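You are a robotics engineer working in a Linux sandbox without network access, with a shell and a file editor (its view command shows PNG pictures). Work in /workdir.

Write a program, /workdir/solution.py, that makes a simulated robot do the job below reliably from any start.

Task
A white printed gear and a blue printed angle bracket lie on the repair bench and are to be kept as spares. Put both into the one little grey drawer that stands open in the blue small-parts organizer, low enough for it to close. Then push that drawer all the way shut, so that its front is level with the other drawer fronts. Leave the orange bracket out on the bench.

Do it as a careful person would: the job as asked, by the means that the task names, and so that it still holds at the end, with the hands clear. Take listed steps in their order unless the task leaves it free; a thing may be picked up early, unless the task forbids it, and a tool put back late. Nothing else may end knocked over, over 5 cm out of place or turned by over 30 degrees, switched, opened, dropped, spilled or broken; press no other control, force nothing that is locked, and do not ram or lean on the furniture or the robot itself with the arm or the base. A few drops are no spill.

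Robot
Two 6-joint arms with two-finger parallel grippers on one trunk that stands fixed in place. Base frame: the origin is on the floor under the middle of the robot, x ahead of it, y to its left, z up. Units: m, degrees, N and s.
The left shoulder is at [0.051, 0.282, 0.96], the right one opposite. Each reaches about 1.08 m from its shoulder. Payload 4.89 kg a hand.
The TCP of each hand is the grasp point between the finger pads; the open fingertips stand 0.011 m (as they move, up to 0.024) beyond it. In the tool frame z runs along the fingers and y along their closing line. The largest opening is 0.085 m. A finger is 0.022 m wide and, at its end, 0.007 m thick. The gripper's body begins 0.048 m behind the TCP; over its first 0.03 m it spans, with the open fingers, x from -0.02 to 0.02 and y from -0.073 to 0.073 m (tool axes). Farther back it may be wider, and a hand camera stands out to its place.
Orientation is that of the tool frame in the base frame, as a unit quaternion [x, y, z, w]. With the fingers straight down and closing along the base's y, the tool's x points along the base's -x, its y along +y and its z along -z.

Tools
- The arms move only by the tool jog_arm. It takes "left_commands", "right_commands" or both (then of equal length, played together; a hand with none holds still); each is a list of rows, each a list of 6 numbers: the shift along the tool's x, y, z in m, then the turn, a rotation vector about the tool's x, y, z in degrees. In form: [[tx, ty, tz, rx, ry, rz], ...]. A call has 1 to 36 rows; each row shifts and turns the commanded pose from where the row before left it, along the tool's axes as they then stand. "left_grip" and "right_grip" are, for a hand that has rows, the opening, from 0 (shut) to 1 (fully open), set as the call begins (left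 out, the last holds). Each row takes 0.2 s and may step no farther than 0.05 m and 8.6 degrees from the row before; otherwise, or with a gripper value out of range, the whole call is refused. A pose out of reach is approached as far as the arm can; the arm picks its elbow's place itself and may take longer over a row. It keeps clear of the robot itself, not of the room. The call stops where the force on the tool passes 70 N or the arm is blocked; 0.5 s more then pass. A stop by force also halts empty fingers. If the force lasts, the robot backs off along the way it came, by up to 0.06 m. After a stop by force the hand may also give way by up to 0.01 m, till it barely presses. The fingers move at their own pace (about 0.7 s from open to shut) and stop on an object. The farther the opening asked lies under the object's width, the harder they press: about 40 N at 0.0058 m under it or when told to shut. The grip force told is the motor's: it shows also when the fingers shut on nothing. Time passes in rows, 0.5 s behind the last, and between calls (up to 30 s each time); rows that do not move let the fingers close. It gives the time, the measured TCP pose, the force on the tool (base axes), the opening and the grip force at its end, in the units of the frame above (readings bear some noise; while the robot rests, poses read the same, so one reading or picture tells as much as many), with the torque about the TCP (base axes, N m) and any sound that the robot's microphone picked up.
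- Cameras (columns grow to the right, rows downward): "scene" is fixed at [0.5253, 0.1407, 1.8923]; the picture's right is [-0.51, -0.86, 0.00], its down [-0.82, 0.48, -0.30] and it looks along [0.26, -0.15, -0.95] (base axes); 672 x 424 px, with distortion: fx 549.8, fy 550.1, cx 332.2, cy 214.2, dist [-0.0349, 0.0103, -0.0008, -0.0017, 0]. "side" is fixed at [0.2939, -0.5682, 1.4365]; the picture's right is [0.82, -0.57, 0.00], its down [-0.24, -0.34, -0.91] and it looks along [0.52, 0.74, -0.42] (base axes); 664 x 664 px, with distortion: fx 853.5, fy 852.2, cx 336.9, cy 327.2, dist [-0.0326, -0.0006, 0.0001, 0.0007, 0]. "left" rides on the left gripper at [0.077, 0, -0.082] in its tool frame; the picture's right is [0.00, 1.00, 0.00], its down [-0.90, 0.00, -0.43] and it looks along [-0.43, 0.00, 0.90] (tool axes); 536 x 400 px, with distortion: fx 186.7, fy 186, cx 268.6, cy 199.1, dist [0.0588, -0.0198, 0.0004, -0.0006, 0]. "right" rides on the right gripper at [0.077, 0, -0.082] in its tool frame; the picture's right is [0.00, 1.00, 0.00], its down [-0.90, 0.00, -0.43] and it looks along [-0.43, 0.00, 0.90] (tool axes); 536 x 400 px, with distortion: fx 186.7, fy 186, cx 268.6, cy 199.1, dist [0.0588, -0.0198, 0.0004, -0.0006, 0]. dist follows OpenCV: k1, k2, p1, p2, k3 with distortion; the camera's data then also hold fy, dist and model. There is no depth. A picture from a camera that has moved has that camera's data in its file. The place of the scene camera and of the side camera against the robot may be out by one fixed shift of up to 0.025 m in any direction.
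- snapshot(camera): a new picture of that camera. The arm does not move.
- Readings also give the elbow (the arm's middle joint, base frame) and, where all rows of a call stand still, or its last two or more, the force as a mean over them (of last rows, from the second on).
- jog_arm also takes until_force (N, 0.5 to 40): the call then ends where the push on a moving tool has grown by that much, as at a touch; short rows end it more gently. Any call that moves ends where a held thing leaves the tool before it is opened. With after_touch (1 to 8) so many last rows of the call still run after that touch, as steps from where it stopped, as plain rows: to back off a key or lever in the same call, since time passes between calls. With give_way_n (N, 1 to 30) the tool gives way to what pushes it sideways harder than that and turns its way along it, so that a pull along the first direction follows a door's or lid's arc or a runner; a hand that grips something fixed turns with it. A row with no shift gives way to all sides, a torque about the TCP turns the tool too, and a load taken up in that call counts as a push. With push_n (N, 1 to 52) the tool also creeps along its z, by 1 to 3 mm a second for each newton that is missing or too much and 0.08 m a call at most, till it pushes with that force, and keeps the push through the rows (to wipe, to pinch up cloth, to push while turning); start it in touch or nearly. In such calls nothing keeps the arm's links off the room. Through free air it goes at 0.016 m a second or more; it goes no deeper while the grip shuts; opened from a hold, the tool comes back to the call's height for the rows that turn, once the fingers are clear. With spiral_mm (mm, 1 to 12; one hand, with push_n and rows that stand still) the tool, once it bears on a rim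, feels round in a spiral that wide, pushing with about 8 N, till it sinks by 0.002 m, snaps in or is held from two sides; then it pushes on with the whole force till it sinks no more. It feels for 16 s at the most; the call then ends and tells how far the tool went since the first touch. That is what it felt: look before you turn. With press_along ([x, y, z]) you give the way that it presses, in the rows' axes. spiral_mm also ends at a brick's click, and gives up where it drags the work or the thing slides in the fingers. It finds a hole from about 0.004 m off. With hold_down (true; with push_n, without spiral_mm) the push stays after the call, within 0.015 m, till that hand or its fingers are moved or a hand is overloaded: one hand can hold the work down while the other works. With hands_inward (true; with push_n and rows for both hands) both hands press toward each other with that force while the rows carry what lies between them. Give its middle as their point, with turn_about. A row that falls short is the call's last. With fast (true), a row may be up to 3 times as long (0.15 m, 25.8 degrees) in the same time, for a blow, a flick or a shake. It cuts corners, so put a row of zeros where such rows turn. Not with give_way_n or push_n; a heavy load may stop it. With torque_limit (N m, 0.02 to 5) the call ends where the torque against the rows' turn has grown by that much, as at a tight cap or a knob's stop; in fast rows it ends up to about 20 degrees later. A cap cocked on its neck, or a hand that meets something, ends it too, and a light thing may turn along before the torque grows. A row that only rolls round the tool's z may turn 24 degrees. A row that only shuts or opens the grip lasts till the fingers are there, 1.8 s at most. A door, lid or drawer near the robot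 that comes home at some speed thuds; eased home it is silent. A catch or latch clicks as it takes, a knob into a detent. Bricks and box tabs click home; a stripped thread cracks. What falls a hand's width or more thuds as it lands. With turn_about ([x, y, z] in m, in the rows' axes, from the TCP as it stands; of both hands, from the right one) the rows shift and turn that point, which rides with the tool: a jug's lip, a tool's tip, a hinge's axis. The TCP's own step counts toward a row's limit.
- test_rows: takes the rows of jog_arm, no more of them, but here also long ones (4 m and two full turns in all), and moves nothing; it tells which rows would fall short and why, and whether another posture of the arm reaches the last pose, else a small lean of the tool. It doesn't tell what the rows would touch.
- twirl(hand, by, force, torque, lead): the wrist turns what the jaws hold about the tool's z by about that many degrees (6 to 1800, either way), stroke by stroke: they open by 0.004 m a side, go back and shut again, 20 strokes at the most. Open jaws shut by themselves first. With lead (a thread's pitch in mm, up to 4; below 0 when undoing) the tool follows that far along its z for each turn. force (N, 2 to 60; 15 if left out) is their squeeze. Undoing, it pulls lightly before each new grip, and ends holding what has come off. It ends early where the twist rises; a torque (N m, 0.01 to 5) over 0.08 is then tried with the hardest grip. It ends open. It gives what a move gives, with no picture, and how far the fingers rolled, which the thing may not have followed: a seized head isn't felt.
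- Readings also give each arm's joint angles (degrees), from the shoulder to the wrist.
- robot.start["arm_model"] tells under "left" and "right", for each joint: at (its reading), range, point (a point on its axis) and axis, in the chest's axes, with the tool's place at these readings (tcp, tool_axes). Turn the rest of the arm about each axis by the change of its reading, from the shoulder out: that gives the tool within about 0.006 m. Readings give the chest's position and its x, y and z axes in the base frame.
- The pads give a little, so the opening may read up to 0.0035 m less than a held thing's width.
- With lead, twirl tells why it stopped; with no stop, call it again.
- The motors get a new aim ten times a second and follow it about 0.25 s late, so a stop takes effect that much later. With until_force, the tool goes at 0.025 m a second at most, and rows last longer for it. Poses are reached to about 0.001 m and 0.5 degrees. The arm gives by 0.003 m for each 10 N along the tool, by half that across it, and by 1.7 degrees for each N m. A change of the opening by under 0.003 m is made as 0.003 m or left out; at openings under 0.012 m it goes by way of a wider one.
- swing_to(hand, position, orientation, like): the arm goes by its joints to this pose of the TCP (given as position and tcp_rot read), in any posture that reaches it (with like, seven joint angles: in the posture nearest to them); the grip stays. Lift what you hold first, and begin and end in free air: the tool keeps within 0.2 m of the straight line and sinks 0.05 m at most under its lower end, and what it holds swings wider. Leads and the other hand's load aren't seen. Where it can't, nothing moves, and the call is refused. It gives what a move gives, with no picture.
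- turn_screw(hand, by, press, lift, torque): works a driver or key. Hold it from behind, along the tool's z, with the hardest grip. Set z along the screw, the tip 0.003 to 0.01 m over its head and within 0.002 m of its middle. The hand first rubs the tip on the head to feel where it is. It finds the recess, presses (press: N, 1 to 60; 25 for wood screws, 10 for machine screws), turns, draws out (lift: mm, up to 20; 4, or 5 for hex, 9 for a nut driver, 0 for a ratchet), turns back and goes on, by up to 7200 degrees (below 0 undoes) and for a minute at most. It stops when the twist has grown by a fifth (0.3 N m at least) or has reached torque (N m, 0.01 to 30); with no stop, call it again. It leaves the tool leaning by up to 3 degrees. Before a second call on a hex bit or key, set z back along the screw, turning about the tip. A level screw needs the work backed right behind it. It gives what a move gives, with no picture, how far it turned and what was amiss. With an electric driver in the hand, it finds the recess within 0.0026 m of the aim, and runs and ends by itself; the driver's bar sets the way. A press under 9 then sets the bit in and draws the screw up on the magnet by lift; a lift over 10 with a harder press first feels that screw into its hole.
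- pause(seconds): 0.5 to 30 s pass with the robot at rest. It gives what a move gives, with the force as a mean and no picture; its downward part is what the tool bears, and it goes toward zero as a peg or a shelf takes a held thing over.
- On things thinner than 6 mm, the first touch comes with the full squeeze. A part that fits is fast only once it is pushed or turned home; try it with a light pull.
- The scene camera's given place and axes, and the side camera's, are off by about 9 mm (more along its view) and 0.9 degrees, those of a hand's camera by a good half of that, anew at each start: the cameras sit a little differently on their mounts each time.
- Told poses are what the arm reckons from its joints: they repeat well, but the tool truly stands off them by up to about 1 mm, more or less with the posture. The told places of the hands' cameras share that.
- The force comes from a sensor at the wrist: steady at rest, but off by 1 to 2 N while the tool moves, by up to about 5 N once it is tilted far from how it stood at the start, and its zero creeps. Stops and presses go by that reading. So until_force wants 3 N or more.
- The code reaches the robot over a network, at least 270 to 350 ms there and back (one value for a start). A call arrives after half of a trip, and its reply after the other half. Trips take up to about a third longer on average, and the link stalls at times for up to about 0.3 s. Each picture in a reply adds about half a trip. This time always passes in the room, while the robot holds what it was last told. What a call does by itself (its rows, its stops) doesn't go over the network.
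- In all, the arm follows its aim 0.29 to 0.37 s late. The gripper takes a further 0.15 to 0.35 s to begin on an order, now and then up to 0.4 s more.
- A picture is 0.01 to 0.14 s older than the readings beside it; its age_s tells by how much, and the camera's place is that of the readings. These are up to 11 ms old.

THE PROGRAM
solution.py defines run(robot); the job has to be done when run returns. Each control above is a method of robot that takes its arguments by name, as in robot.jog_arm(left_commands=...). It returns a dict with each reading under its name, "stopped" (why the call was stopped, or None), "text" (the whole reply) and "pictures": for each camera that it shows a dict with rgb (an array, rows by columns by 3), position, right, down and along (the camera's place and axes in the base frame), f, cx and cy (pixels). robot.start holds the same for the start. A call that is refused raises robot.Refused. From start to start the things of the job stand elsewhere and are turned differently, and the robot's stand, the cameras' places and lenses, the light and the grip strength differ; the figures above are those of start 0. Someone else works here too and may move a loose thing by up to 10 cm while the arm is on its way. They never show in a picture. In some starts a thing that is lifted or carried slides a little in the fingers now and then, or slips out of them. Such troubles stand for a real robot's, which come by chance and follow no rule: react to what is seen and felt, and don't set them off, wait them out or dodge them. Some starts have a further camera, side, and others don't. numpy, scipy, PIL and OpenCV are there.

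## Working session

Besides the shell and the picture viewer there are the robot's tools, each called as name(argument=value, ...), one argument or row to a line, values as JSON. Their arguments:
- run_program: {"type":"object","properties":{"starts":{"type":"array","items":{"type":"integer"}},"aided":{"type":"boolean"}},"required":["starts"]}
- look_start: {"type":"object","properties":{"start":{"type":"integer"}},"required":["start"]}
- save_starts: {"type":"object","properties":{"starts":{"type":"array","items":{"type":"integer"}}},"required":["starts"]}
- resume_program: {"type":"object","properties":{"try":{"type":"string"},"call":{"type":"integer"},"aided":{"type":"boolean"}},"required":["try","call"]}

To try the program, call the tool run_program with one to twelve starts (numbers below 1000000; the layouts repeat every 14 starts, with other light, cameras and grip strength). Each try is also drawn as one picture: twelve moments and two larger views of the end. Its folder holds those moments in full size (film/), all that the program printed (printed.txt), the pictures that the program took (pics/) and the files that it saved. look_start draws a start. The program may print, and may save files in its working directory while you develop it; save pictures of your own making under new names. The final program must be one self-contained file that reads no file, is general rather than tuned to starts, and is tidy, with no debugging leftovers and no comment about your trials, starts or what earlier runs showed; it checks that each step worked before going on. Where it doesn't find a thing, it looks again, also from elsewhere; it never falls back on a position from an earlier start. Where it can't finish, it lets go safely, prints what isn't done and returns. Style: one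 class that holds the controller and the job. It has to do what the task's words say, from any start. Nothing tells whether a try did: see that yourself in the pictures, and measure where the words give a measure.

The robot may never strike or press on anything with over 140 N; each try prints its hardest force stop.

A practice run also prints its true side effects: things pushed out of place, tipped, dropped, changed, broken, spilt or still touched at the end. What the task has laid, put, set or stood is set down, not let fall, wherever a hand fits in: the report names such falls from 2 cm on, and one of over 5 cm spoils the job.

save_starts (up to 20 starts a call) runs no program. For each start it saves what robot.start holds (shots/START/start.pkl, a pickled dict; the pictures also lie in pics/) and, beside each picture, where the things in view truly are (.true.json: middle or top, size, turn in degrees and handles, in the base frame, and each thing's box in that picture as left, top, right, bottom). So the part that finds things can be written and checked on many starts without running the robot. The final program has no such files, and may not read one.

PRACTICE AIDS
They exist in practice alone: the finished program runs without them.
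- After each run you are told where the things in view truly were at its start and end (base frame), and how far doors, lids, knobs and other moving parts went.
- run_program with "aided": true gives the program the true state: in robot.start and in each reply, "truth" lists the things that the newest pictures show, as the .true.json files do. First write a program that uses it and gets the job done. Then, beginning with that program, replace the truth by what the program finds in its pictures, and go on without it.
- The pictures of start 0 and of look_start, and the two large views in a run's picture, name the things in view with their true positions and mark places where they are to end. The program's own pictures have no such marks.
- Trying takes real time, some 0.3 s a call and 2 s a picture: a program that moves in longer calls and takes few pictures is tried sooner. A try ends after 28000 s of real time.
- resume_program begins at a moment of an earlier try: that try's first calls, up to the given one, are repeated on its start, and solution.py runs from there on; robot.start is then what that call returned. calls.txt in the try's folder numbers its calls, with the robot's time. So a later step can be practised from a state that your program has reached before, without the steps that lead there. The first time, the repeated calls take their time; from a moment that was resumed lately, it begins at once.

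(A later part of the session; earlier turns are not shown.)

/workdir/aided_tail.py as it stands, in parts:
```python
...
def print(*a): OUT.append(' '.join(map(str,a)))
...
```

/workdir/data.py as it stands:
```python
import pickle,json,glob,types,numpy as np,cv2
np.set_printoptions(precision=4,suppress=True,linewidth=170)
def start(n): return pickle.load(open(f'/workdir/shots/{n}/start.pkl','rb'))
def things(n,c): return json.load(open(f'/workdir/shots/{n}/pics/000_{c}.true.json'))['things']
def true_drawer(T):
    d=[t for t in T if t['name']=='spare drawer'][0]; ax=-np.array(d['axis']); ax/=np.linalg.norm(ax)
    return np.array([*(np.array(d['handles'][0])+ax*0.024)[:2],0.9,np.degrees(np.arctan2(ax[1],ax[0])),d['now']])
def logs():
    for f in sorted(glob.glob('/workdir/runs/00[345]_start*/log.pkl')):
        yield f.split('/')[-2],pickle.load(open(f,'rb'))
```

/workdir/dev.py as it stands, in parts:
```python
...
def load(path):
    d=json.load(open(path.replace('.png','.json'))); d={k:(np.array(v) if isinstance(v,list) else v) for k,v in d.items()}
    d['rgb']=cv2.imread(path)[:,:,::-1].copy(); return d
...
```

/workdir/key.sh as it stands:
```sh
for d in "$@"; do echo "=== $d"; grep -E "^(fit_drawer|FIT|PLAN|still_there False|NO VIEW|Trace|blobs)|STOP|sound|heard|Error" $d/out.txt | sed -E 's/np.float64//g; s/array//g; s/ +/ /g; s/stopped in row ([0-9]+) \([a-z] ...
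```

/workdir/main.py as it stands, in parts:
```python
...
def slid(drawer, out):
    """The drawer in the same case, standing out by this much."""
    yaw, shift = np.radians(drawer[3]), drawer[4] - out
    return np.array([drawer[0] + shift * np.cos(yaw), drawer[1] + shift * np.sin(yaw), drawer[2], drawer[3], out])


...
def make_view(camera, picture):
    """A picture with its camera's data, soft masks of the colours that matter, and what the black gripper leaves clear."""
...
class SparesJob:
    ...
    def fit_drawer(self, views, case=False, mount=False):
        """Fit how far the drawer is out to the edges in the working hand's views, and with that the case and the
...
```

run_program(
  starts=[8,9,10,11,12,13,20,21,22,23,24,25],
  aided=true,
)

```text
start 8: the program ran to its end; ended at 199 s after 79 calls; force stops 0; side effects: none; picture: runs/008_start8/film.png
truly, at the start (base frame, m): printed gear middle [0.625, -0.071, 0.909], turned 139.0 degrees; spare compartment top [0.934, -0.004, 0.908], turned -90.0 degrees; printed bracket middle [0.717, -0.164, 0.918], turned -140.0 degrees; spare drawer middle [0.947, -0.004, 0.925], slid to 0.13 (shut 0.0, open 0.16); printed bracket middle [0.697, -0.25, 0.918], turned 180.0 degrees; new brass nozzle middle [0.64, -0.34, 0.904], turned 180.0 degrees; pliers middle [0.668, 0.142, 0.908], turned -20.0 degrees; wire brush middle [0.643, -0.483, 0.918], turned 178.0 degrees
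truly, at the end (base frame, m): printed gear middle [1.073, -0.004, 0.917], turned 125.0 degrees; spare compartment top [1.064, -0.004, 0.908], turned -90.0 degrees; printed bracket middle [1.012, 0.012, 0.926], turned -90.0 degrees; spare drawer middle [1.077, -0.004, 0.925], slid to -0.0 (shut 0.0, open 0.16); wire brush middle [0.643, -0.483, 0.918], turned 178.0 degrees; cross screwdriver middle [0.65, 0.4, 0.915], turned -75.0 degrees; new brass nozzle middle [0.64, -0.34, 0.904], turned 180.0 degrees; printed bracket middle [0.697, -0.25, 0.918], turned 180.0 degrees; hex key set middle [0.65, 0.65, 0.914], turned -90.0 degrees
truly, parts that move: spare drawer slides from 0 (shut) to 160 (open) mm: 130 at the start, -0 to 130 on the way, -0 at the end; spring drawer slides from 0 (shut) to 160 (open) mm: 0 at the start, 0 to 0 on the way, 0 at the end; pulley drawer slides from 0 (shut) to 160 (open) mm: 0 at the start, 0 to 0 on the way, 0 at the end; desiccant drawer slides from 0 (shut) to 160 (open) mm: 0 at the start, 0 to 0 on the way, 0 at the end; board drawer slides from 0 (shut) to 160 (open) mm: 0 at the start, 0 to 0 on the way, 0 at the end; saver drawer slides from 0 (shut) to 160 (open) mm: 0 at the start, 0 to 0 on the way, 0 at the end; bearing drawer slides from 0 (shut) to 160 (open) mm: 0 at the start, 0 to 0 on the way, 0 at the end; thumbwheel drawer slides from 0 (shut) to 160 (open) mm: 0 at the start, 0 to 0 on the way, 0 at the end
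Done: the gear and the bracket are in the drawer, and it is shut.

start 9: the program ran to its end; ended at 184 s after 72 calls; force stops 0; side effects: none; picture: runs/008_start9/film.png
truly, at the start (base frame, m): printed gear middle [0.638, -0.076, 0.909], turned -28.0 degrees; spare compartment top [0.984, -0.054, 0.908], turned -90.0 degrees; printed bracket middle [0.692, -0.161, 0.918], turned -169.0 degrees; spare drawer middle [0.997, -0.054, 0.925], slid to 0.13 (shut 0.0, open 0.16); printed bracket middle [0.732, -0.3, 0.918], turned 180.0 degrees; pliers middle [0.718, 0.092, 0.908], turned -20.0 degrees; wire brush middle [0.693, -0.533, 0.918], turned 178.0 degrees; cross screwdriver middle [0.7, 0.35, 0.915], turned -75.0 degrees
truly, at the end (base frame, m): printed gear middle [1.118, -0.055, 0.917], turned -43.0 degrees; spare compartment top [1.114, -0.054, 0.908], turned -90.0 degrees; printed bracket middle [1.062, -0.039, 0.926], turned -89.0 degrees; spare drawer middle [1.127, -0.054, 0.925], slid to -0.0 (shut 0.0, open 0.16); wire brush middle [0.693, -0.533, 0.918], turned 178.0 degrees; cross screwdriver middle [0.7, 0.35, 0.915], turned -75.0 degrees; printed bracket middle [0.732, -0.3, 0.918], turned 180.0 degrees; hex key set middle [0.7, 0.6, 0.914], turned -90.0 degrees
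truly, parts that move: spare drawer slides from 0 (shut) to 160 (open) mm: 130 at the start, -0 to 130 on the way, -0 at the end; spring drawer slides from 0 (shut) to 160 (open) mm: 0 at the start, 0 to 0 on the way, 0 at the end; pulley drawer slides from 0 (shut) to 160 (open) mm: 0 at the start, 0 to 0 on the way, 0 at the end; desiccant drawer slides from 0 (shut) to 160 (open) mm: 0 at the start, 0 to 0 on the way, 0 at the end; board drawer slides from 0 (shut) to 160 (open) mm: 0 at the start, 0 to 0 on the way, 0 at the end; saver drawer slides from 0 (shut) to 160 (open) mm: 0 at the start, 0 to 0 on the way, 0 at the end; bearing drawer slides from 0 (shut) to 160 (open) mm: 0 at the start, 0 to 0 on the way, 0 at the end; thumbwheel drawer slides from 0 (shut) to 160 (open) mm: 0 at the start, 0 to 0 on the way, 0 at the end
Done: the gear and the bracket are in the drawer, and it is shut.

start 10: the program ran to its end; ended at 211 s after 79 calls; force stops 0; side effects: none; picture: runs/008_start10/film.png
truly, at the start (base frame, m): printed gear middle [0.628, -0.05, 0.909], turned -86.0 degrees; spare compartment top [0.984, -0.004, 0.908], turned -90.0 degrees; printed bracket middle [0.742, -0.304, 0.918], turned -79.0 degrees; spare drawer middle [0.997, -0.004, 0.925], slid to 0.13 (shut 0.0, open 0.16); printed bracket middle [0.661, -0.25, 0.918], turned 180.0 degrees
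truly, at the end (base frame, m): printed gear middle [1.119, 0.002, 0.917], turned -93.0 degrees; spare compartment top [1.114, -0.004, 0.908], turned -90.0 degrees; printed bracket middle [1.06, 0.002, 0.926], turned -90.0 degrees; spare drawer middle [1.127, -0.004, 0.925], slid to -0.0 (shut 0.0, open 0.16); wire brush middle [0.693, -0.483, 0.918], turned 178.0 degrees; cross screwdriver middle [0.7, 0.4, 0.915], turned -75.0 degrees; new brass nozzle middle [0.69, -0.34, 0.904], turned 180.0 degrees; printed bracket middle [0.661, -0.25, 0.918], turned 180.0 degrees
truly, parts that move: spare drawer slides from 0 (shut) to 160 (open) mm: 130 at the start, -0 to 130 on the way, -0 at the end; spring drawer slides from 0 (shut) to 160 (open) mm: 0 at the start, 0 to 0 on the way, 0 at the end; pulley drawer slides from 0 (shut) to 160 (open) mm: 0 at the start, 0 to 0 on the way, 0 at the end; desiccant drawer slides from 0 (shut) to 160 (open) mm: 0 at the start, 0 to 0 on the way, 0 at the end; board drawer slides from 0 (shut) to 160 (open) mm: 0 at the start, 0 to 0 on the way, 0 at the end; saver drawer slides from 0 (shut) to 160 (open) mm: 0 at the start, 0 to 0 on the way, 0 at the end; bearing drawer slides from 0 (shut) to 160 (open) mm: 0 at the start, 0 to 0 on the way, 0 at the end; thumbwheel drawer slides from 0 (shut) to 160 (open) mm: 0 at the start, 0 to 0 on the way, 0 at the end
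Done: the gear and the bracket are in the drawer, and it is shut.

start 11: the program ran to its end; ended at 275 s after 101 calls; force stops 0; side effects: none; picture: runs/008_start11/film.png
truly, at the start (base frame, m): printed gear middle [0.659, -0.075, 0.909], turned 149.0 degrees; spare compartment top [0.984, -0.004, 0.908], turned -90.0 degrees; printed bracket middle [0.754, -0.086, 0.918], turned 157.0 degrees; spare drawer middle [0.997, -0.004, 0.925], slid to 0.13 (shut 0.0, open 0.16); printed bracket middle [0.66, -0.25, 0.918], turned 180.0 degrees; new brass nozzle middle [0.69, -0.34, 0.904], turned 180.0 degrees; wire brush middle [0.693, -0.483, 0.918], turned 178.0 degrees
truly, at the end (base frame, m): printed gear middle [1.12, 0.003, 0.917], turned 146.0 degrees; spare compartment top [1.114, -0.004, 0.908], turned -90.0 degrees; printed bracket middle [1.063, -0.02, 0.926], turned 92.0 degrees; spare drawer middle [1.127, -0.004, 0.925], slid to -0.0 (shut 0.0, open 0.16); wire brush middle [0.693, -0.483, 0.918], turned 178.0 degrees; cross screwdriver middle [0.7, 0.4, 0.915], turned -75.0 degrees; new brass nozzle middle [0.69, -0.34, 0.904], turned 180.0 degrees; printed bracket middle [0.66, -0.25, 0.918], turned 180.0 degrees
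truly, parts that move: spare drawer slides from 0 (shut) to 160 (open) mm: 130 at the start, -0 to 130 on the way, -0 at the end; spring drawer slides from 0 (shut) to 160 (open) mm: 0 at the start, 0 to 0 on the way, 0 at the end; pulley drawer slides from 0 (shut) to 160 (open) mm: 0 at the start, 0 to 0 on the way, 0 at the end; desiccant drawer slides from 0 (shut) to 160 (open) mm: 0 at the start, 0 to 0 on the way, 0 at the end; board drawer slides from 0 (shut) to 160 (open) mm: 0 at the start, 0 to 0 on the way, 0 at the end; saver drawer slides from 0 (shut) to 160 (open) mm: 0 at the start, 0 to 0 on the way, 0 at the end; thumbwheel drawer slides from 0 (shut) to 160 (open) mm: 0 at the start, 0 to 0 on the way, 0 at the end; bearing drawer slides from 0 (shut) to 160 (open) mm: 0 at the start, 0 to 0 on the way, 0 at the end
Trouble: the drawer still stands out by 2 mm
Not done: the gear and the bracket are in the drawer, but it is not shut.

start 12: the program ran to its end; ended at 234 s after 85 calls; force stops 0; side effects: none; picture: runs/008_start12/film.png
truly, at the start (base frame, m): printed gear middle [0.712, -0.177, 0.909], turned -1.0 degrees; spare compartment top [0.984, -0.004, 0.908], turned -90.0 degrees; printed bracket middle [0.622, -0.162, 0.918], turned -63.0 degrees; spare drawer middle [0.997, -0.004, 0.925], slid to 0.13 (shut 0.0, open 0.16); printed bracket middle [0.656, -0.25, 0.918], turned 180.0 degrees; pliers middle [0.718, 0.142, 0.908], turned -20.0 degrees; wire brush middle [0.693, -0.483, 0.918], turned 178.0 degrees
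truly, at the end (base frame, m): printed gear middle [1.122, 0.003, 0.917], turned -6.0 degrees; printed bracket middle [1.065, 0.004, 0.926], turned -91.0 degrees; spare drawer middle [1.127, -0.004, 0.925], slid to -0.0 (shut 0.0, open 0.16); wire brush middle [0.693, -0.483, 0.918], turned 178.0 degrees; cross screwdriver middle [0.7, 0.4, 0.915], turned -75.0 degrees; printed bracket middle [0.656, -0.25, 0.918], turned 180.0 degrees
truly, parts that move: spare drawer slides from 0 (shut) to 160 (open) mm: 130 at the start, -0 to 130 on the way, -0 at the end; spring drawer slides from 0 (shut) to 160 (open) mm: 0 at the start, 0 to 0 on the way, 0 at the end; desiccant drawer slides from 0 (shut) to 160 (open) mm: 0 at the start, 0 to 0 on the way, 0 at the end; pulley drawer slides from 0 (shut) to 160 (open) mm: 0 at the start, 0 to 0 on the way, 0 at the end; board drawer slides from 0 (shut) to 160 (open) mm: 0 at the start, 0 to 0 on the way, 0 at the end; saver drawer slides from 0 (shut) to 160 (open) mm: 0 at the start, 0 to 0 on the way, 0 at the end; bearing drawer slides from 0 (shut) to 160 (open) mm: 0 at the start, 0 to 0 on the way, 0 at the end; thumbwheel drawer slides from 0 (shut) to 160 (open) mm: 0 at the start, 0 to 0 on the way, 0 at the end
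Done: the gear and the bracket are in the drawer, and it is shut.

start 13: the program ran to its end; ended at 180 s after 72 calls; force stops 0; side effects: none; picture: runs/008_start13/film.png
truly, at the start (base frame, m): printed gear middle [0.525, 0.568, 0.909], turned 158.0 degrees; spare compartment top [0.663, 0.728, 0.908], turned -45.0 degrees; printed bracket middle [0.494, 0.449, 0.918], turned 46.0 degrees; spare drawer middle [0.673, 0.738, 0.925], slid to 0.13 (shut 0.0, open 0.16); pliers middle [0.372, 0.644, 0.908], turned 25.0 degrees; printed bracket middle [0.607, 0.325, 0.918], turned -135.0 degrees
truly, at the end (base frame, m): printed gear middle [0.758, 0.823, 0.917], turned 175.0 degrees; printed bracket middle [0.732, 0.774, 0.926], turned 135.0 degrees; spare drawer middle [0.765, 0.83, 0.925], slid to -0.0 (shut 0.0, open 0.16); printed bracket middle [0.607, 0.325, 0.918], turned -135.0 degrees; pliers middle [0.372, 0.644, 0.908], turned 25.0 degrees; new brass nozzle middle [0.693, 0.283, 0.904], turned -135.0 degrees
truly, parts that move: spare drawer slides from 0 (shut) to 160 (open) mm: 130 at the start, -0 to 130 on the way, -0 at the end; spring drawer slides from 0 (shut) to 160 (open) mm: 0 at the start, 0 to 0 on the way, 0 at the end; desiccant drawer slides from 0 (shut) to 160 (open) mm: 0 at the start, 0 to 0 on the way, 0 at the end; pulley drawer slides from 0 (shut) to 160 (open) mm: 0 at the start, 0 to 0 on the way, 0 at the end; board drawer slides from 0 (shut) to 160 (open) mm: 0 at the start, 0 to 0 on the way, 0 at the end; saver drawer slides from 0 (shut) to 160 (open) mm: 0 at the start, 0 to 0 on the way, 0 at the end; bearing drawer slides from 0 (shut) to 160 (open) mm: 0 at the start,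 0 to 0 on the way, 0 at the end; thumbwheel drawer slides from 0 (shut) to 160 (open) mm: 0 at the start, 0 to 0 on the way, 0 at the end
Done: the gear and the bracket are in the drawer, and it is shut.

start 20: the program ran to its end; ended at 228 s after 85 calls; force stops 0; side effects: none; picture: runs/008_start20/film.png
truly, at the start (base frame, m): printed gear middle [0.833, 0.243, 0.909], turned 92.0 degrees; spare compartment top [1.084, 0.296, 0.908], turned -90.0 degrees; printed bracket middle [0.8, -0.149, 0.918], turned 173.0 degrees; spare drawer middle [1.097, 0.296, 0.925], slid to 0.13 (shut 0.0, open 0.16)
truly, at the end (base frame, m): printed gear middle [1.221, 0.297, 0.917], turned 92.0 degrees; printed bracket middle [1.167, 0.312, 0.926], turned -92.0 degrees; spare drawer middle [1.227, 0.296, 0.925], slid to -0.0 (shut 0.0, open 0.16); belt pulley middle [0.77, -0.46, 0.908], turned -180.0 degrees
truly, parts that move: spare drawer slides from 0 (shut) to 160 (open) mm: 130 at the start, -0 to 130.1 on the way, -0 at the end; spring drawer slides from 0 (shut) to 160 (open) mm: 0 at the start, 0 to 0 on the way, 0 at the end; pulley drawer slides from 0 (shut) to 160 (open) mm: 0 at the start, 0 to 0 on the way, 0 at the end; desiccant drawer slides from 0 (shut) to 160 (open) mm: 0 at the start, 0 to 0 on the way, 0 at the end; board drawer slides from 0 (shut) to 160 (open) mm: 0 at the start, 0 to 0 on the way, 0 at the end; bearing drawer slides from 0 (shut) to 160 (open) mm: 0 at the start, 0 to 0 on the way, 0 at the end; saver drawer slides from 0 (shut) to 160 (open) mm: 0 at the start, 0 to 0 on the way, 0 at the end; thumbwheel drawer slides from 0 (shut) to 160 (open) mm: 0 at the start, 0 to 0 on the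 way, 0 at the end
Done: the gear and the bracket are in the drawer, and it is shut.

start 21: the program ran to its end; ended at 197 s after 72 calls; force stops 0; side effects: none; picture: runs/008_start21/film.png
truly, at the start (base frame, m): printed gear middle [0.765, 0.002, 0.909], turned 166.0 degrees; spare compartment top [1.034, -0.054, 0.908], turned -90.0 degrees; printed bracket middle [0.677, -0.371, 0.918], turned -157.0 degrees; spare drawer middle [1.047, -0.054, 0.925], slid to 0.13 (shut 0.0, open 0.16)
truly, at the end (base frame, m): printed gear middle [1.166, -0.048, 0.917], turned 162.0 degrees; spare compartment top [1.164, -0.054, 0.908], turned -90.0 degrees; printed bracket middle [1.11, -0.047, 0.926], turned -92.0 degrees; spare drawer middle [1.177, -0.054, 0.925], slid to -0.0 (shut 0.0, open 0.16); printed bracket middle [0.678, -0.3, 0.918], turned 180.0 degrees; wire brush middle [0.743, -0.533, 0.918], turned 178.0 degrees; cross screwdriver middle [0.75, 0.35, 0.915], turned -75.0 degrees
truly, parts that move: spare drawer slides from 0 (shut) to 160 (open) mm: 130 at the start, -0 to 130 on the way, -0 at the end; spring drawer slides from 0 (shut) to 160 (open) mm: 0 at the start, 0 to 0 on the way, 0 at the end; pulley drawer slides from 0 (shut) to 160 (open) mm: 0 at the start, 0 to 0 on the way, 0 at the end; desiccant drawer slides from 0 (shut) to 160 (open) mm: 0 at the start, 0 to 0 on the way, 0 at the end; board drawer slides from 0 (shut) to 160 (open) mm: 0 at the start, 0 to 0 on the way, 0 at the end; saver drawer slides from 0 (shut) to 160 (open) mm: 0 at the start, 0 to 0 on the way, 0 at the end; bearing drawer slides from 0 (shut) to 160 (open) mm: 0 at the start, 0 to 0 on the way, 0 at the end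; thumbwheel drawer slides from 0 (shut) to 160 (open) mm: 0 at the start, 0 to 0 on the way, 0 at the end
Done: the gear and the bracket are in the drawer, and it is shut.

start 22: the program ran to its end; ended at 249 s after 100 calls; force stops 0; side effects: none; picture: runs/008_start22/film.png
truly, at the start (base frame, m): printed gear middle [0.625, -0.071, 0.909], turned 139.0 degrees; spare compartment top [0.934, -0.004, 0.908], turned -90.0 degrees; printed bracket middle [0.717, -0.164, 0.918], turned -140.0 degrees; spare drawer middle [0.947, -0.004, 0.925], slid to 0.13 (shut 0.0, open 0.16); pliers middle [0.668, 0.142, 0.908], turned -20.0 degrees; printed bracket middle [0.697, -0.25, 0.918], turned 180.0 degrees
truly, at the end (base frame, m): printed gear middle [1.074, -0.003, 0.917], turned 129.0 degrees; spare compartment top [1.064, -0.004, 0.908], turned -90.0 degrees; printed bracket middle [1.017, 0.013, 0.926], turned -90.0 degrees; spare drawer middle [1.077, -0.004, 0.925], slid to -0.0 (shut 0.0, open 0.16); wire brush middle [0.643, -0.483, 0.918], turned 178.0 degrees; cross screwdriver middle [0.65, 0.4, 0.915], turned -75.0 degrees; printed bracket middle [0.697, -0.25, 0.918], turned 180.0 degrees; hex key set middle [0.65, 0.65, 0.914], turned -90.0 degrees
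truly, parts that move: spare drawer slides from 0 (shut) to 160 (open) mm: 130 at the start, -0 to 130 on the way, -0 at the end; spring drawer slides from 0 (shut) to 160 (open) mm: 0 at the start, 0 to 0 on the way, 0 at the end; desiccant drawer slides from 0 (shut) to 160 (open) mm: 0 at the start, 0 to 0 on the way, 0 at the end; pulley drawer slides from 0 (shut) to 160 (open) mm: 0 at the start, 0 to 0 on the way, 0 at the end; board drawer slides from 0 (shut) to 160 (open) mm: 0 at the start, 0 to 0 on the way, 0 at the end; saver drawer slides from 0 (shut) to 160 (open) mm: 0 at the start, 0 to 0 on the way, 0 at the end; bearing drawer slides from 0 (shut) to 160 (open) mm: 0 at the start, 0 to 0 on the way, 0 at the end; hot end drawer slides from 0 (shut) to 370 (open) mm: 0 at the start, 0 to 0 on the way, 0 at the end
Done: the gear and the bracket are in the drawer, and it is shut.

start 23: the program ran to its end; ended at 185 s after 72 calls; force stops 0; side effects: none; picture: runs/008_start23/film.png
truly, at the start (base frame, m): printed gear middle [0.638, -0.076, 0.909], turned -28.0 degrees; spare compartment top [0.984, -0.054, 0.908], turned -90.0 degrees; printed bracket middle [0.692, -0.161, 0.918], turned -169.0 degrees; spare drawer middle [0.997, -0.054, 0.925], slid to 0.13 (shut 0.0, open 0.16); printed bracket middle [0.732, -0.3, 0.918], turned 180.0 degrees
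truly, at the end (base frame, m): printed gear middle [1.12, -0.047, 0.917], turned -34.0 degrees; spare compartment top [1.114, -0.054, 0.908], turned -90.0 degrees; printed bracket middle [1.064, -0.038, 0.926], turned -90.0 degrees; spare drawer middle [1.127, -0.054, 0.925], slid to -0.0 (shut 0.0, open 0.16); wire brush middle [0.693, -0.533, 0.918], turned 178.0 degrees; cross screwdriver middle [0.7, 0.35, 0.915], turned -75.0 degrees; printed bracket middle [0.732, -0.3, 0.918], turned 180.0 degrees; hex key set middle [0.7, 0.6, 0.914], turned -90.0 degrees
truly, parts that move: spare drawer slides from 0 (shut) to 160 (open) mm: 130 at the start, -0 to 130 on the way, -0 at the end; spring drawer slides from 0 (shut) to 160 (open) mm: 0 at the start, 0 to 0 on the way, 0 at the end; desiccant drawer slides from 0 (shut) to 160 (open) mm: 0 at the start, 0 to 0 on the way, 0 at the end; pulley drawer slides from 0 (shut) to 160 (open) mm: 0 at the start, 0 to 0 on the way, 0 at the end; board drawer slides from 0 (shut) to 160 (open) mm: 0 at the start, 0 to 0 on the way, 0 at the end; saver drawer slides from 0 (shut) to 160 (open) mm: 0 at the start, 0 to 0 on the way, 0 at the end; bearing drawer slides from 0 (shut) to 160 (open) mm: 0 at the start, 0 to 0 on the way, 0 at the end; thumbwheel drawer slides from 0 (shut) to 160 (open) mm: 0 at the start, 0 to 0 on the way, 0 at the end
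Done: the gear and the bracket are in the drawer, and it is shut.

start 24: the program ran to its end; ended at 217 s after 85 calls; force stops 0; side effects: none; picture: runs/008_start24/film.png
truly, at the start (base frame, m): printed gear middle [0.628, -0.05, 0.909], turned -86.0 degrees; spare compartment top [0.984, -0.004, 0.908], turned -90.0 degrees; printed bracket middle [0.742, -0.304, 0.918], turned -79.0 degrees; spare drawer middle [0.997, -0.004, 0.925], slid to 0.13 (shut 0.0, open 0.16); printed bracket middle [0.661, -0.25, 0.918], turned 180.0 degrees
truly, at the end (base frame, m): printed gear middle [1.117, 0.002, 0.917], turned -93.0 degrees; spare compartment top [1.114, -0.004, 0.908], turned -90.0 degrees; printed bracket middle [1.06, 0.005, 0.926], turned -90.0 degrees; spare drawer middle [1.127, -0.004, 0.925], slid to -0.0 (shut 0.0, open 0.16); wire brush middle [0.693, -0.483, 0.918], turned 178.0 degrees; cross screwdriver middle [0.7, 0.4, 0.915], turned -75.0 degrees; printed bracket middle [0.661, -0.25, 0.918], turned 180.0 degrees
truly, parts that move: spare drawer slides from 0 (shut) to 160 (open) mm: 130 at the start, -0 to 130 on the way, -0 at the end; spring drawer slides from 0 (shut) to 160 (open) mm: 0 at the start, 0 to 0 on the way, 0 at the end; desiccant drawer slides from 0 (shut) to 160 (open) mm: 0 at the start, 0 to 0 on the way, 0 at the end; pulley drawer slides from 0 (shut) to 160 (open) mm: 0 at the start, 0 to 0 on the way, 0 at the end; board drawer slides from 0 (shut) to 160 (open) mm: 0 at the start, 0 to 0 on the way, 0 at the end; saver drawer slides from 0 (shut) to 160 (open) mm: 0 at the start, 0 to 0 on the way, 0 at the end; bearing drawer slides from 0 (shut) to 160 (open) mm: 0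 at the start, 0 to 0 on the way, 0 at the end; thumbwheel drawer slides from 0 (shut) to 160 (open) mm: 0 at the start, 0 to 0 on the way, 0 at the end
Done: the gear and the bracket are in the drawer, and it is shut.

start 25: the program ran to its end; ended at 225 s after 85 calls; force stops 0; side effects: none; picture: runs/008_start25/film.png
truly, at the start (base frame, m): printed gear middle [0.659, -0.075, 0.909], turned 149.0 degrees; spare compartment top [0.984, -0.004, 0.908], turned -90.0 degrees; printed bracket middle [0.754, -0.086, 0.918], turned 157.0 degrees; spare drawer middle [0.997, -0.004, 0.925], slid to 0.13 (shut 0.0, open 0.16); pliers middle [0.718, 0.143, 0.908], turned -20.0 degrees; cross screwdriver middle [0.7, 0.4, 0.915], turned -75.0 degrees; printed bracket middle [0.66, -0.25, 0.918], turned -180.0 degrees
truly, at the end (base frame, m): printed gear middle [1.119, 0.003, 0.917], turned 133.0 degrees; spare compartment top [1.114, -0.004, 0.908], turned -90.0 degrees; printed bracket middle [1.064, -0.02, 0.926], turned 92.0 degrees; spare drawer middle [1.127, -0.004, 0.925], slid to -0.0 (shut 0.0, open 0.16); wire brush middle [0.693, -0.483, 0.918], turned 178.0 degrees; cross screwdriver middle [0.7, 0.4, 0.915], turned -75.0 degrees; printed bracket middle [0.66, -0.25, 0.918], turned -180.0 degrees
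truly, parts that move: spare drawer slides from 0 (shut) to 160 (open) mm: 130 at the start, -0 to 130 on the way, -0 at the end; spring drawer slides from 0 (shut) to 160 (open) mm: 0 at the start, 0 to 0 on the way, 0 at the end; desiccant drawer slides from 0 (shut) to 160 (open) mm: 0 at the start, 0 to 0 on the way, 0 at the end; pulley drawer slides from 0 (shut) to 160 (open) mm: 0 at the start, 0 to 0 on the way, 0 at the end; board drawer slides from 0 (shut) to 160 (open) mm: 0 at the start, 0 to 0 on the way, 0 at the end; saver drawer slides from 0 (shut) to 160 (open) mm: 0 at the start, 0 to 0 on the way, 0 at the end; bearing drawer slides from 0 (shut) to 160 (open) mm: 0 at the start, 0 to 0 on the way, 0 at the end; limit switch drawer slides from 0 (shut) to 370 (open) mm: 0 at the start, 0 to 0 on the way, 0 at the end
Done: the gear and the bracket are in the drawer, and it is shut.
```

```bash
cd /workdir; W=190 bash key.sh runs/008_start11 runs/008_start22 runs/008_start8 runs/008_start10| grep -v blobs | sed -E 's/(share [0-9.]+) .* err/\1 err/'
```

```text
=== runs/008_start11
fit_drawer 1 True True share 0.95 err [ 0.0029 0.0023 -0. 0.3733 -0.0006] 0.3s
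fit_drawer 4 True True share 0.93 err [0.0013 0.0001 0. 0.378 0. ] 1.0s
fit_drawer 3 False True share 0.93 err [0. 0.0001 0. 0.378 0.0013] 0.7s
FIT gear (0, ([ 0.6593, -0.0743, 0.9 ]), 0, 'D', ([-0.2411, -0.0688, 0. ])) true [([0.659, -0.075, 0.909], 149.0, 0)] 0.7s
PLAN ('right', ([ 0.6567, -0.0751, 0.9349, 15. , 10. ]), 0.018, (1.04), '->', ([0.0787, 0.0053, 0.049 ]), 10, (35.0), (2.52)) 2.3s
 [78] r stow/carry/ease/move 10 {'until_force': 3.5} [ 0.9766 0.0018 0.9511 10.3056 35.0398] w 0.0176 F [-0.7, 1.9, -1.0] STOP r9 FORCE
fit_drawer 3 False False share 0.55 err [0. 0.0001 0. 0.378 0.0013] 0.3s
FIT gear (0, ([0.99 , 0.0045, 0.908 ]), 0, 'D', ([0.0901, 0.0079, 0.008 ])) true [([0.99, 0.003, 0.917], 146.0, 0)] 0.9s
FIT bracket (0, ([ 0.754 , -0.0855, 0.9 ]), 157, 'D', ([-0.1465, -0.0806, 0. ])) true [([0.754, -0.086, 0.918], 157.0, 0), ([0.66, -0.25, 0.918], 180.0, 0)] 0.3s
PLAN ('right', ([ 0.7303, -0.0747, 0.9448, 66.7935, 20. ]), 0.008, (0.36), '->', ([0.0322, 0.01 , 0.0544]), 0, (25.0), (3.37)) 2.2s
 [142] r stow/carry/ease/move 10 {'until_force': 3.5} [ 0.9319 0.0062 0.9563 0.0865 25.4054] w 0.0079 F [-0.3, 0.9, -1.3] STOP r9 FORCE
fit_drawer 3 False False share 0.61 err [0. 0.0001 0. 0.378 0.0013] 0.2s
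FIT bracket (0, ([ 0.9321, -0.0201, 0.908 ]), 91, 'D', ([ 0.0319, -0.0164, 0.008 ])) true [([0.933, -0.02, 0.926], 92.0, 0)] 0.3s
 [183] r attempt/shut_drawer/push_drawer/move 21 {'until_force': 7} [ 0.9834 -0.0036 0.9305 0.3623 39.8781] w 0.0 F [-1.8, 1.5, -0.7] STOP r10 FORCE
fit_drawer 2 False False share 0.79 err [-0.001 0.0009 0. 0.378 0.0024] 0.2s
 [218] r attempt/shut_drawer/push_drawer/move 23 {'until_force': 7} [ 0.9831 -0.0034 0.9308 0.323 40.1324] w 0.0 F [-1.7, 1.4, -1.1] STOP r11 FORCE
fit_drawer 2 False False share 0.83 err [-0.0008 0.0009 0. 0.378 0.0021] 0.1s
 [254] r attempt/shut_drawer/push_drawer/move 23 {'until_force': 7} [ 0.9836 -0.0026 0.9302 0.5482 39.879 ] w 0.0 F [-1.3, 1.6, -1.9] STOP r13 FORCE
fit_drawer 2 False False share 0.85 err [-0.0008 0.0009 0. 0.378 0.0022] 0.2s
=== runs/008_start22
fit_drawer 1 True True share 0.95 err [-0.0032 0.0012 -0. 0.1683 0.0001] 0.3s
fit_drawer 4 True True share 0.92 err [0.001 0.0006 0. 0.0054 0. ] 1.0s
FIT gear (0, ([ 0.6261, -0.0709, 0.9 ]), 0, 'D', ([-0.2249, -0.0675, 0. ])) true [([0.625, -0.071, 0.909], 139.0, 0)] 0.7s
PLAN ('right', ([ 0.6248, -0.0713, 0.9343, 15. , 5. ]), 0.018, (0.45), '->', ([ 0.0823, -0. , 0.0482]), 0, (25.0), (1.72)) 2.3s
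 [64] r stow/carry/ease/move 10 {'until_force': 3.5} [ 0.9323 -0.0033 0.949 0.0373 25.0704] w 0.0175 F [-0.4, 0.6, 0.2] STOP r10 FORCE
fit_drawer 3 False False share 0.90 err [0.0011 0.0006 0. 0.0054 0.0001] 0.3s
FIT gear (0, ([ 0.946 , -0.0024, 0.908 ]), 0, 'D', ([0.095, 0.001, 0.008])) true [([0.944, -0.003, 0.917], 129.0, 0)] 0.8s
FIT bracket (0, ([ 0.718, -0.164, 0.9 ]), -139, 'D', ([-0.1331, -0.1606, 0. ])) true [([0.717, -0.164, 0.918], -140.0, 0), ([0.697, -0.25, 0.918], 180.0, 0)] 0.2s
PLAN ('right', ([ 0.6986, -0.1814, 0.9448, -49.3789, 20. ]), 0.008, (0.35), '->', ([ 0.0385, -0.01 , 0.0528]), 0, (20.0), (0.9)) 1.7s
still_there False [[0.647, -0.095, 0.918], [0.697, -0.25, 0.918]]
FIT bracket (0, ([ 0.6476, -0.094 , 0.9 ]), -141, 'D', ([-0.2034, -0.0906, 0. ])) true [([0.647, -0.095, 0.918], -141.0, 0), ([0.697, -0.25, 0.918], 180.0, 0)] 0.3s
PLAN ('right', ([ 0.6276, -0.1107, 0.9448, -51.4438, 20. ]), 0.008, (0.44), '->', ([ 0.0385, -0.01 , 0.0528]), 0, (20.0), (0.9)) 1.8s
 [148] r attempt/stow/carry/move 6 [ 0.6281 -0.1101 1.0206 -51.4728 19.9905] w 0.0 F [-0.6, -0.2, -0.7] STOP r7 the held thing left the tool; the commanded pose is now the 
FIT bracket (0, ([ 0.6693, -0.1147, 0.9 ]), -129, 'D', ([-0.1818, -0.1112, 0. ])) true [([0.668, -0.115, 0.918], -129.0, 0), ([0.697, -0.25, 0.918], 180.0, 0)] 0.3s
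PLAN ('right', ([ 0.6532, -0.1351, 0.9448, -39.3052, 20. ]), 0.008, (0.32), '->', ([ 0.0385, -0.01 , 0.0528]), 0, (20.0), (0.9)) 2.1s
 [194] r stow/carry/ease/move 10 {'until_force': 3.5} [ 0.889 -0.0135 0.9542 0.1129 19.923 ] w 0.0082 F [-0.2, 0.5, 0.5] STOP r10 FORCE
fit_drawer 3 False False share 0.96 err [ 0.0013 0.0006 0. 0.0054 -0.0001] 0.2s
FIT bracket (0, ([0.8867, 0.0142, 0.908 ]), -89, 'D', ([0.0354, 0.0176, 0.008 ])) true [([0.887, 0.013, 0.926], -90.0, 0), ([0.697, -0.25, 0.918], 180.0, 0)] 0.2s
 [234] r attempt/shut_drawer/push_drawer/move 22 {'until_force': 7} [ 0.9359 -0.0037 0.9343 -0.1699 29.9076] w 0.0 F [-1.4, 0.8, -1.8] STOP r14 FORCE
fit_drawer 2 False False share 0.91 err [ 0.0011 0.0006 0. 0.0054 -0. ] 0.2s
=== runs/008_start8
fit_drawer 1 True True share 0.93 err [-0.0084 -0. -0. -0.1134 0.0002] 0.3s
fit_drawer 4 True True share 0.93 err [-0.0011 -0.0004 -0. 0.1773 0.0007] 1.0s
fit_drawer 3 False True share 0.92 err [-0.0006 -0.0004 -0. 0.1773 0.0002] 0.6s
FIT gear (0, ([ 0.6237, -0.0715, 0.9 ]), 0, 'D', ([-0.2259, -0.0664, 0. ])) true [([0.625, -0.071, 0.909], 139.0, 0)] 0.7s
PLAN ('right', ([ 0.6223, -0.0719, 0.9342, 15. , 5. ]), 0.018, (0.45), '->', ([ 0.0823, -0. , 0.0482]), 0, (25.0), (1.7)) 2.4s
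 [80] r stow/carry/ease/move 10 {'until_force': 3.5} [ 0.931 -0.0041 0.9469 0.5345 25.0691] w 0.018 F [-1.2, 1.5, -1.3] STOP r11 FORCE
fit_drawer 3 False False share 0.61 err [-0.0006 -0.0004 -0. 0.1773 0.0002] 0.3s
FIT gear (0, ([ 0.9404, -0.0042, 0.908 ]), 0, 'D', ([ 0.091 , -0.0001, 0.008 ])) true [([0.944, -0.004, 0.917], 125.0, 0)] 0.8s
FIT bracket (0, ([ 0.7159, -0.1656, 0.9 ]), -139, 'D', ([-0.1339, -0.1608, 0. ])) true [([0.717, -0.164, 0.918], -140.0, 0), ([0.697, -0.25, 0.918], 180.0, 0)] 0.3s
PLAN ('right', ([ 0.6977, -0.1842, 0.9445, -48.5676, 15. ]), 0.008, (0.65), '->', ([ 0.0359, -0.01 , 0.0525]), 0, (15.0), (1.37)) 2.0s
 [143] r stow/carry/ease/move 10 {'until_force': 3.5} [ 0.8855 -0.0139 0.9522 0.197 15.1738] w 0.0079 F [-0.4, 1.9, 0.4] STOP r11 FORCE
fit_drawer 3 False False share 0.66 err [-0.0006 -0.0004 -0. 0.1773 0.0003] 0.2s
FIT bracket (0, ([0.8791, 0.0104, 0.908 ]), -91, 'D', ([0.0298, 0.0147, 0.008 ])) true [([0.883, 0.012, 0.926], -90.0, 0)] 0.3s
 [184] r attempt/shut_drawer/push_drawer/move 22 {'until_force': 7} [ 0.9337 -0.0039 0.9344 0.2806 29.9076] w 0.0 F [-1.7, 1.7, -2.0] STOP r15 FORCE
fit_drawer 2 False False share 0.94 err [-0.0013 -0. -0. 0.1773 0.0009] 0.2s
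=== runs/008_start10
fit_drawer 1 True True share 0.83 err [ 0.0083 -0.0017 0. 0.5489 0.0002] 0.3s
fit_drawer 4 True True share 0.91 err [ 0.0002 -0.0015 -0. 0.3621 0.0004] 1.0s
fit_drawer 3 False True share 0.93 err [ 0.0001 -0.0015 -0. 0.3621 0.0005] 0.6s
FIT gear (0, ([ 0.6282, -0.0514, 0.9 ]), 0, 'D', ([-0.2722, -0.0442, 0. ])) true [([0.628, -0.05, 0.909], -86.0, 0)] 0.7s
PLAN ('right', ([ 0.6255, -0.0522, 0.9349, 15. , 10. ]), 0.018, (1.05), '->', ([0.0787, 0.0053, 0.049 ]), 10, (35.0), (2.49)) 2.4s
 [82] r stow/carry/ease/move 10 {'until_force': 3.5} [ 0.9776 0.0005 0.9479 10.3743 35.0595] w 0.0176 F [1.8, -2.2, 0.6] STOP r11 FORCE
fit_drawer 3 False False share 0.63 err [ 0.0001 -0.0015 -0. 0.3621 0.0006] 0.3s
FIT gear (0, ([0.9881, 0.0009, 0.908 ]), 0, 'D', ([0.088 , 0.0059, 0.008 ])) true [([0.989, 0.002, 0.917], -93.0, 0)] 0.9s
FIT bracket (0, ([ 0.7425, -0.3053, 0.9 ]), -79, 'D', ([-0.1595, -0.2988, 0. ])) true [([0.742, -0.304, 0.918], -79.0, 0), ([0.661, -0.25, 0.918], 180.0, 0)] 0.3s
PLAN ('right', ([ 0.7479, -0.3307, 0.9448, 10.7183, 20. ]), 0.008, (0.38), '->', ([ 0.0305, -0.018 , 0.0528]), 0, (20.0), (3.68)) 2.2s
 [148] r stow/carry/ease/move 11 {'until_force': 3.5} [ 0.9307 -0.0234 0.9534 0.3587 20.2818] w 0.008 F [1.0, -0.7, 1.1] STOP r9 FORCE
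fit_drawer 3 False False share 0.93 err [-0.001 -0.0015 -0. 0.3621 0.0018] 0.2s
FIT bracket (0, ([0.9281, 0.0003, 0.908 ]), -88, 'D', ([0.0291, 0.0057, 0.008 ])) true [([0.93, 0.002, 0.926], -90.0, 0)] 0.3s
 [190] r attempt/shut_drawer/push_drawer/move 23 {'until_force': 7} [ 0.9832 -0.005 0.9304 0.2932 39.5162] w 0.0 F [2.2, -1.5, -0.8] STOP r13 FORCE
fit_drawer 2 False False share 0.87 err [-0.0008 -0.0007 -0. 0.3621 0.0014] 0.2s
```

```bash
cd /workdir && grep -l -i thud runs/00[678]*/out.txt runs/00[678]*/calls.txt; cat > t13.py <<'EOF'
import pickle,glob,types,sys
from main import *
import data
np.set_printoptions(precision=4,suppress=True,linewidth=170)
j=SparesJob(types.SimpleNamespace(start=data.start(0)))
for f in sorted(glob.glob('runs/00[678]_start*/log.pkl')):
    L=[e for e in pickle.load(open(f,'rb')) if 'shut_drawer' in e['tag']][:2]
    j.hand=L[0]['cam']; out=[]
    views=[make_view(e['cam'],e['pic']) for e in L]
    for case,mount,start in ((False,False,None),(True,False,None),(True,True,None),(True,False,0.006),(True,False,0.012)):
        j.drawer=L[0]['drawer'].copy(); j.mounts=dict(L[0]['mounts'])
        if start: j.drawer=slid(j.drawer,start)
        s=j.fit_drawer(views,case,mount); out.append('%.2f %5.1f'%(s,j.drawer[4]*1000))
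    print(f.split('/')[1],'felt %.1f'%(L[0]['drawer'][4]*1000),' | '.join(out))
EOF
python t13.py
```

```text
runs/007_start6/out.txt
runs/008_start21/out.txt
006_start0 felt 0.0 0.90   0.6 | 0.91   0.1 | 0.91  -0.0 | 0.91   0.1 | 0.91   0.1
006_start2 felt 0.0 0.90   0.6 | 0.90   0.5 | 0.92   0.5 | 0.90   0.5 | 0.90   0.5
007_start1 felt 0.0 0.85   0.7 | 0.85  -0.2 | 0.85  -0.2 | 0.85  -0.2 | 0.85  -0.2
007_start3 felt 0.0 0.92   0.6 | 0.92   0.0 | 0.92   0.2 | 0.92   0.0 | 0.92   0.0
007_start4 felt 1.6 0.94   0.5 | 0.94   0.1 | 0.94  -0.1 | 0.94   0.2 | 0.94   0.2
007_start5 felt 0.0 0.85  -0.1 | 0.86   0.0 | 0.87   0.0 | 0.86   0.0 | 0.86   0.0
007_start6 felt 0.2 0.91   0.5 | 0.90   0.1 | 0.91   0.4 | 0.90   0.1 | 0.90   0.1
007_start7 felt 0.0 0.89   0.8 | 0.90   0.0 | 0.90   0.3 | 0.90   0.0 | 0.90   0.0
008_start10 felt 0.5 0.87   1.4 | 0.89   0.1 | 0.89   0.4 | 0.89   0.1 | 0.89   0.1
008_start11 felt 1.1 0.79   2.4 | 0.92   0.1 | 0.91   0.3 | 0.92   0.1 | 0.92   0.1
008_start12 felt 1.2 0.80   1.6 | 0.87   0.0 | 0.88   0.4 | 0.87   0.0 | 0.87   0.0
008_start13 felt 0.0 0.93   0.8 | 0.93   0.3 | 0.93   0.3 | 0.93   0.3 | 0.93   0.3
008_start20 felt 0.0 0.92   1.3 | 0.92   0.0 | 0.89   0.5 | 0.92   0.0 | 0.92   0.0
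008_start21 felt 0.0 0.88  -1.1 | 0.89   0.1 | 0.89  -0.1 | 0.89   0.1 | 0.89   0.1
008_start22 felt 0.0 0.91  -0.0 | 0.91   0.2 | 0.91   0.1 | 0.91   0.2 | 0.91   0.2
008_start23 felt 0.2 0.91   1.1 | 0.91   0.6 | 0.91   0.4 | 0.91   0.6 | 0.91   0.6
008_start24 felt 0.0 0.91   0.2 | 0.91  -0.2 | 0.92  -0.0 | 0.91  -0.2 | 0.91  -0.2
008_start25 felt 0.0 0.84   1.3 | 0.90  -0.2 | 0.91   0.2 | 0.90  -0.2 | 0.90  -0.2
008_start8 felt 0.0 0.94   0.9 | 0.95   0.4 | 0.95   0.3 | 0.95   0.4 | 0.95   0.4
008_start9 felt 0.9 0.91   1.1 | 0.90   0.4 | 0.91   0.4 | 0.90   0.4 | 0.90   0.4
```

```bash
cd /workdir && for r in 007_start6 008_start21; do grep -E "push_drawer" runs/$r/out.txt | sed -E 's/ +/ /g; s/stopped in row ([0-9]+) \([a-z]+ hand\): /r\1 /; s/the force on the tool changed by as much as was asked; the/FORCE/; s/attempt.shut_drawer.//' | cut -c1-230; done
```

```text
 [149] l shut_drawer/push_drawer/travel/move 27 [ 0.9342 0.2943 1.0159 -0.1077 40.1327] w 0.0 F [-0.1, 0.1, 0.0] 
 [153] l shut_drawer/push_drawer/ease/move 15 {'until_force': 5} [ 0.9343 0.2945 0.9453 0.5093 40.133 ] w 0.0 F [0.0, 0.6, 0.4] 
 [156] l shut_drawer/push_drawer/ease/move 10 {'until_force': 3.5} [ 0.9345 0.2947 0.9313 -0.1077 40.1327] w 0.0 F [0.3, 0.6, 0.0] 
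 [163] l push_drawer/move 26 {'until_force': 15} [ 1.0639 0.2946 0.9308 0.0304 39.516 ] w 0.0 F [-0.1, 0.3, -0.3] 
 [166] l push_drawer/move 8 {'until_force': 12} [ 1.0794 0.295 0.9317 -0.1077 39.8781] w 0.0 F [0.2, 0.1, -0.2] 
 [169] l push_drawer/move 22 {'until_force': 7} [ 1.0841 0.2945 0.9304 0.4017 40.1331] w 0.0 F [-0.3, 0.4, -0.8] STOP r13 FORCE ['heard: thud']
 [171] l push_drawer/move 3 [ 1.0438 0.2953 0.931 0.4016 40.2407] w 0.0 F [0.7, -0.4, -0.1] 
 [173] l push_drawer/move 5 [ 1.0144 0.2942 1.0156 -0.1172 39.8789] w 0.0 F [0.5, 0.1, -0.4] 
 [156] r shut_drawer/push_drawer/travel/move 26 [ 0.8844 -0.0551 1.0141 0.2374 45.0291] w 0.0 F [1.9, 1.1, 0.5] 
 [160] r shut_drawer/push_drawer/ease/move 15 {'until_force': 5} [ 0.8859 -0.0551 0.9428 0.1682 44.7726] w 0.0 F [1.8, 0.9, 0.8] 
 [164] r shut_drawer/push_drawer/ease/move 10 {'until_force': 3.5} [ 0.8852 -0.0567 0.9293 -0.1058 45.2838] w 0.0 F [1.8, 1.0, 0.3] 
 [170] r push_drawer/move 26 {'until_force': 15} [ 1.0133 -0.0566 0.9291 0.5112 44.9225] w 0.0 F [0.5, 0.6, 0.2] 
 [173] r push_drawer/move 9 {'until_force': 12} [ 1.0302 -0.0551 0.9295 -0.1059 44.9223] w 0.0 F [1.0, 0.5, 0.8] 
 [176] r push_drawer/move 21 {'until_force': 7} [ 1.0353 -0.0549 0.9281 -0.1059 44.7727] w 0.0 F [0.2, 0.6, -0.2] STOP r12 FORCE ['heard: thud']
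 [178] r push_drawer/move 3 [ 0.9946 -0.0552 0.9299 0.317 45.5392] w 0.0 F [1.5, 1.3, -0.2] 
 [180] r push_drawer/move 5 [ 0.9659 -0.0559 1.0142 0.2994 45.0286] w 0.0 F [2.3, 0.8, -0.1] 
```

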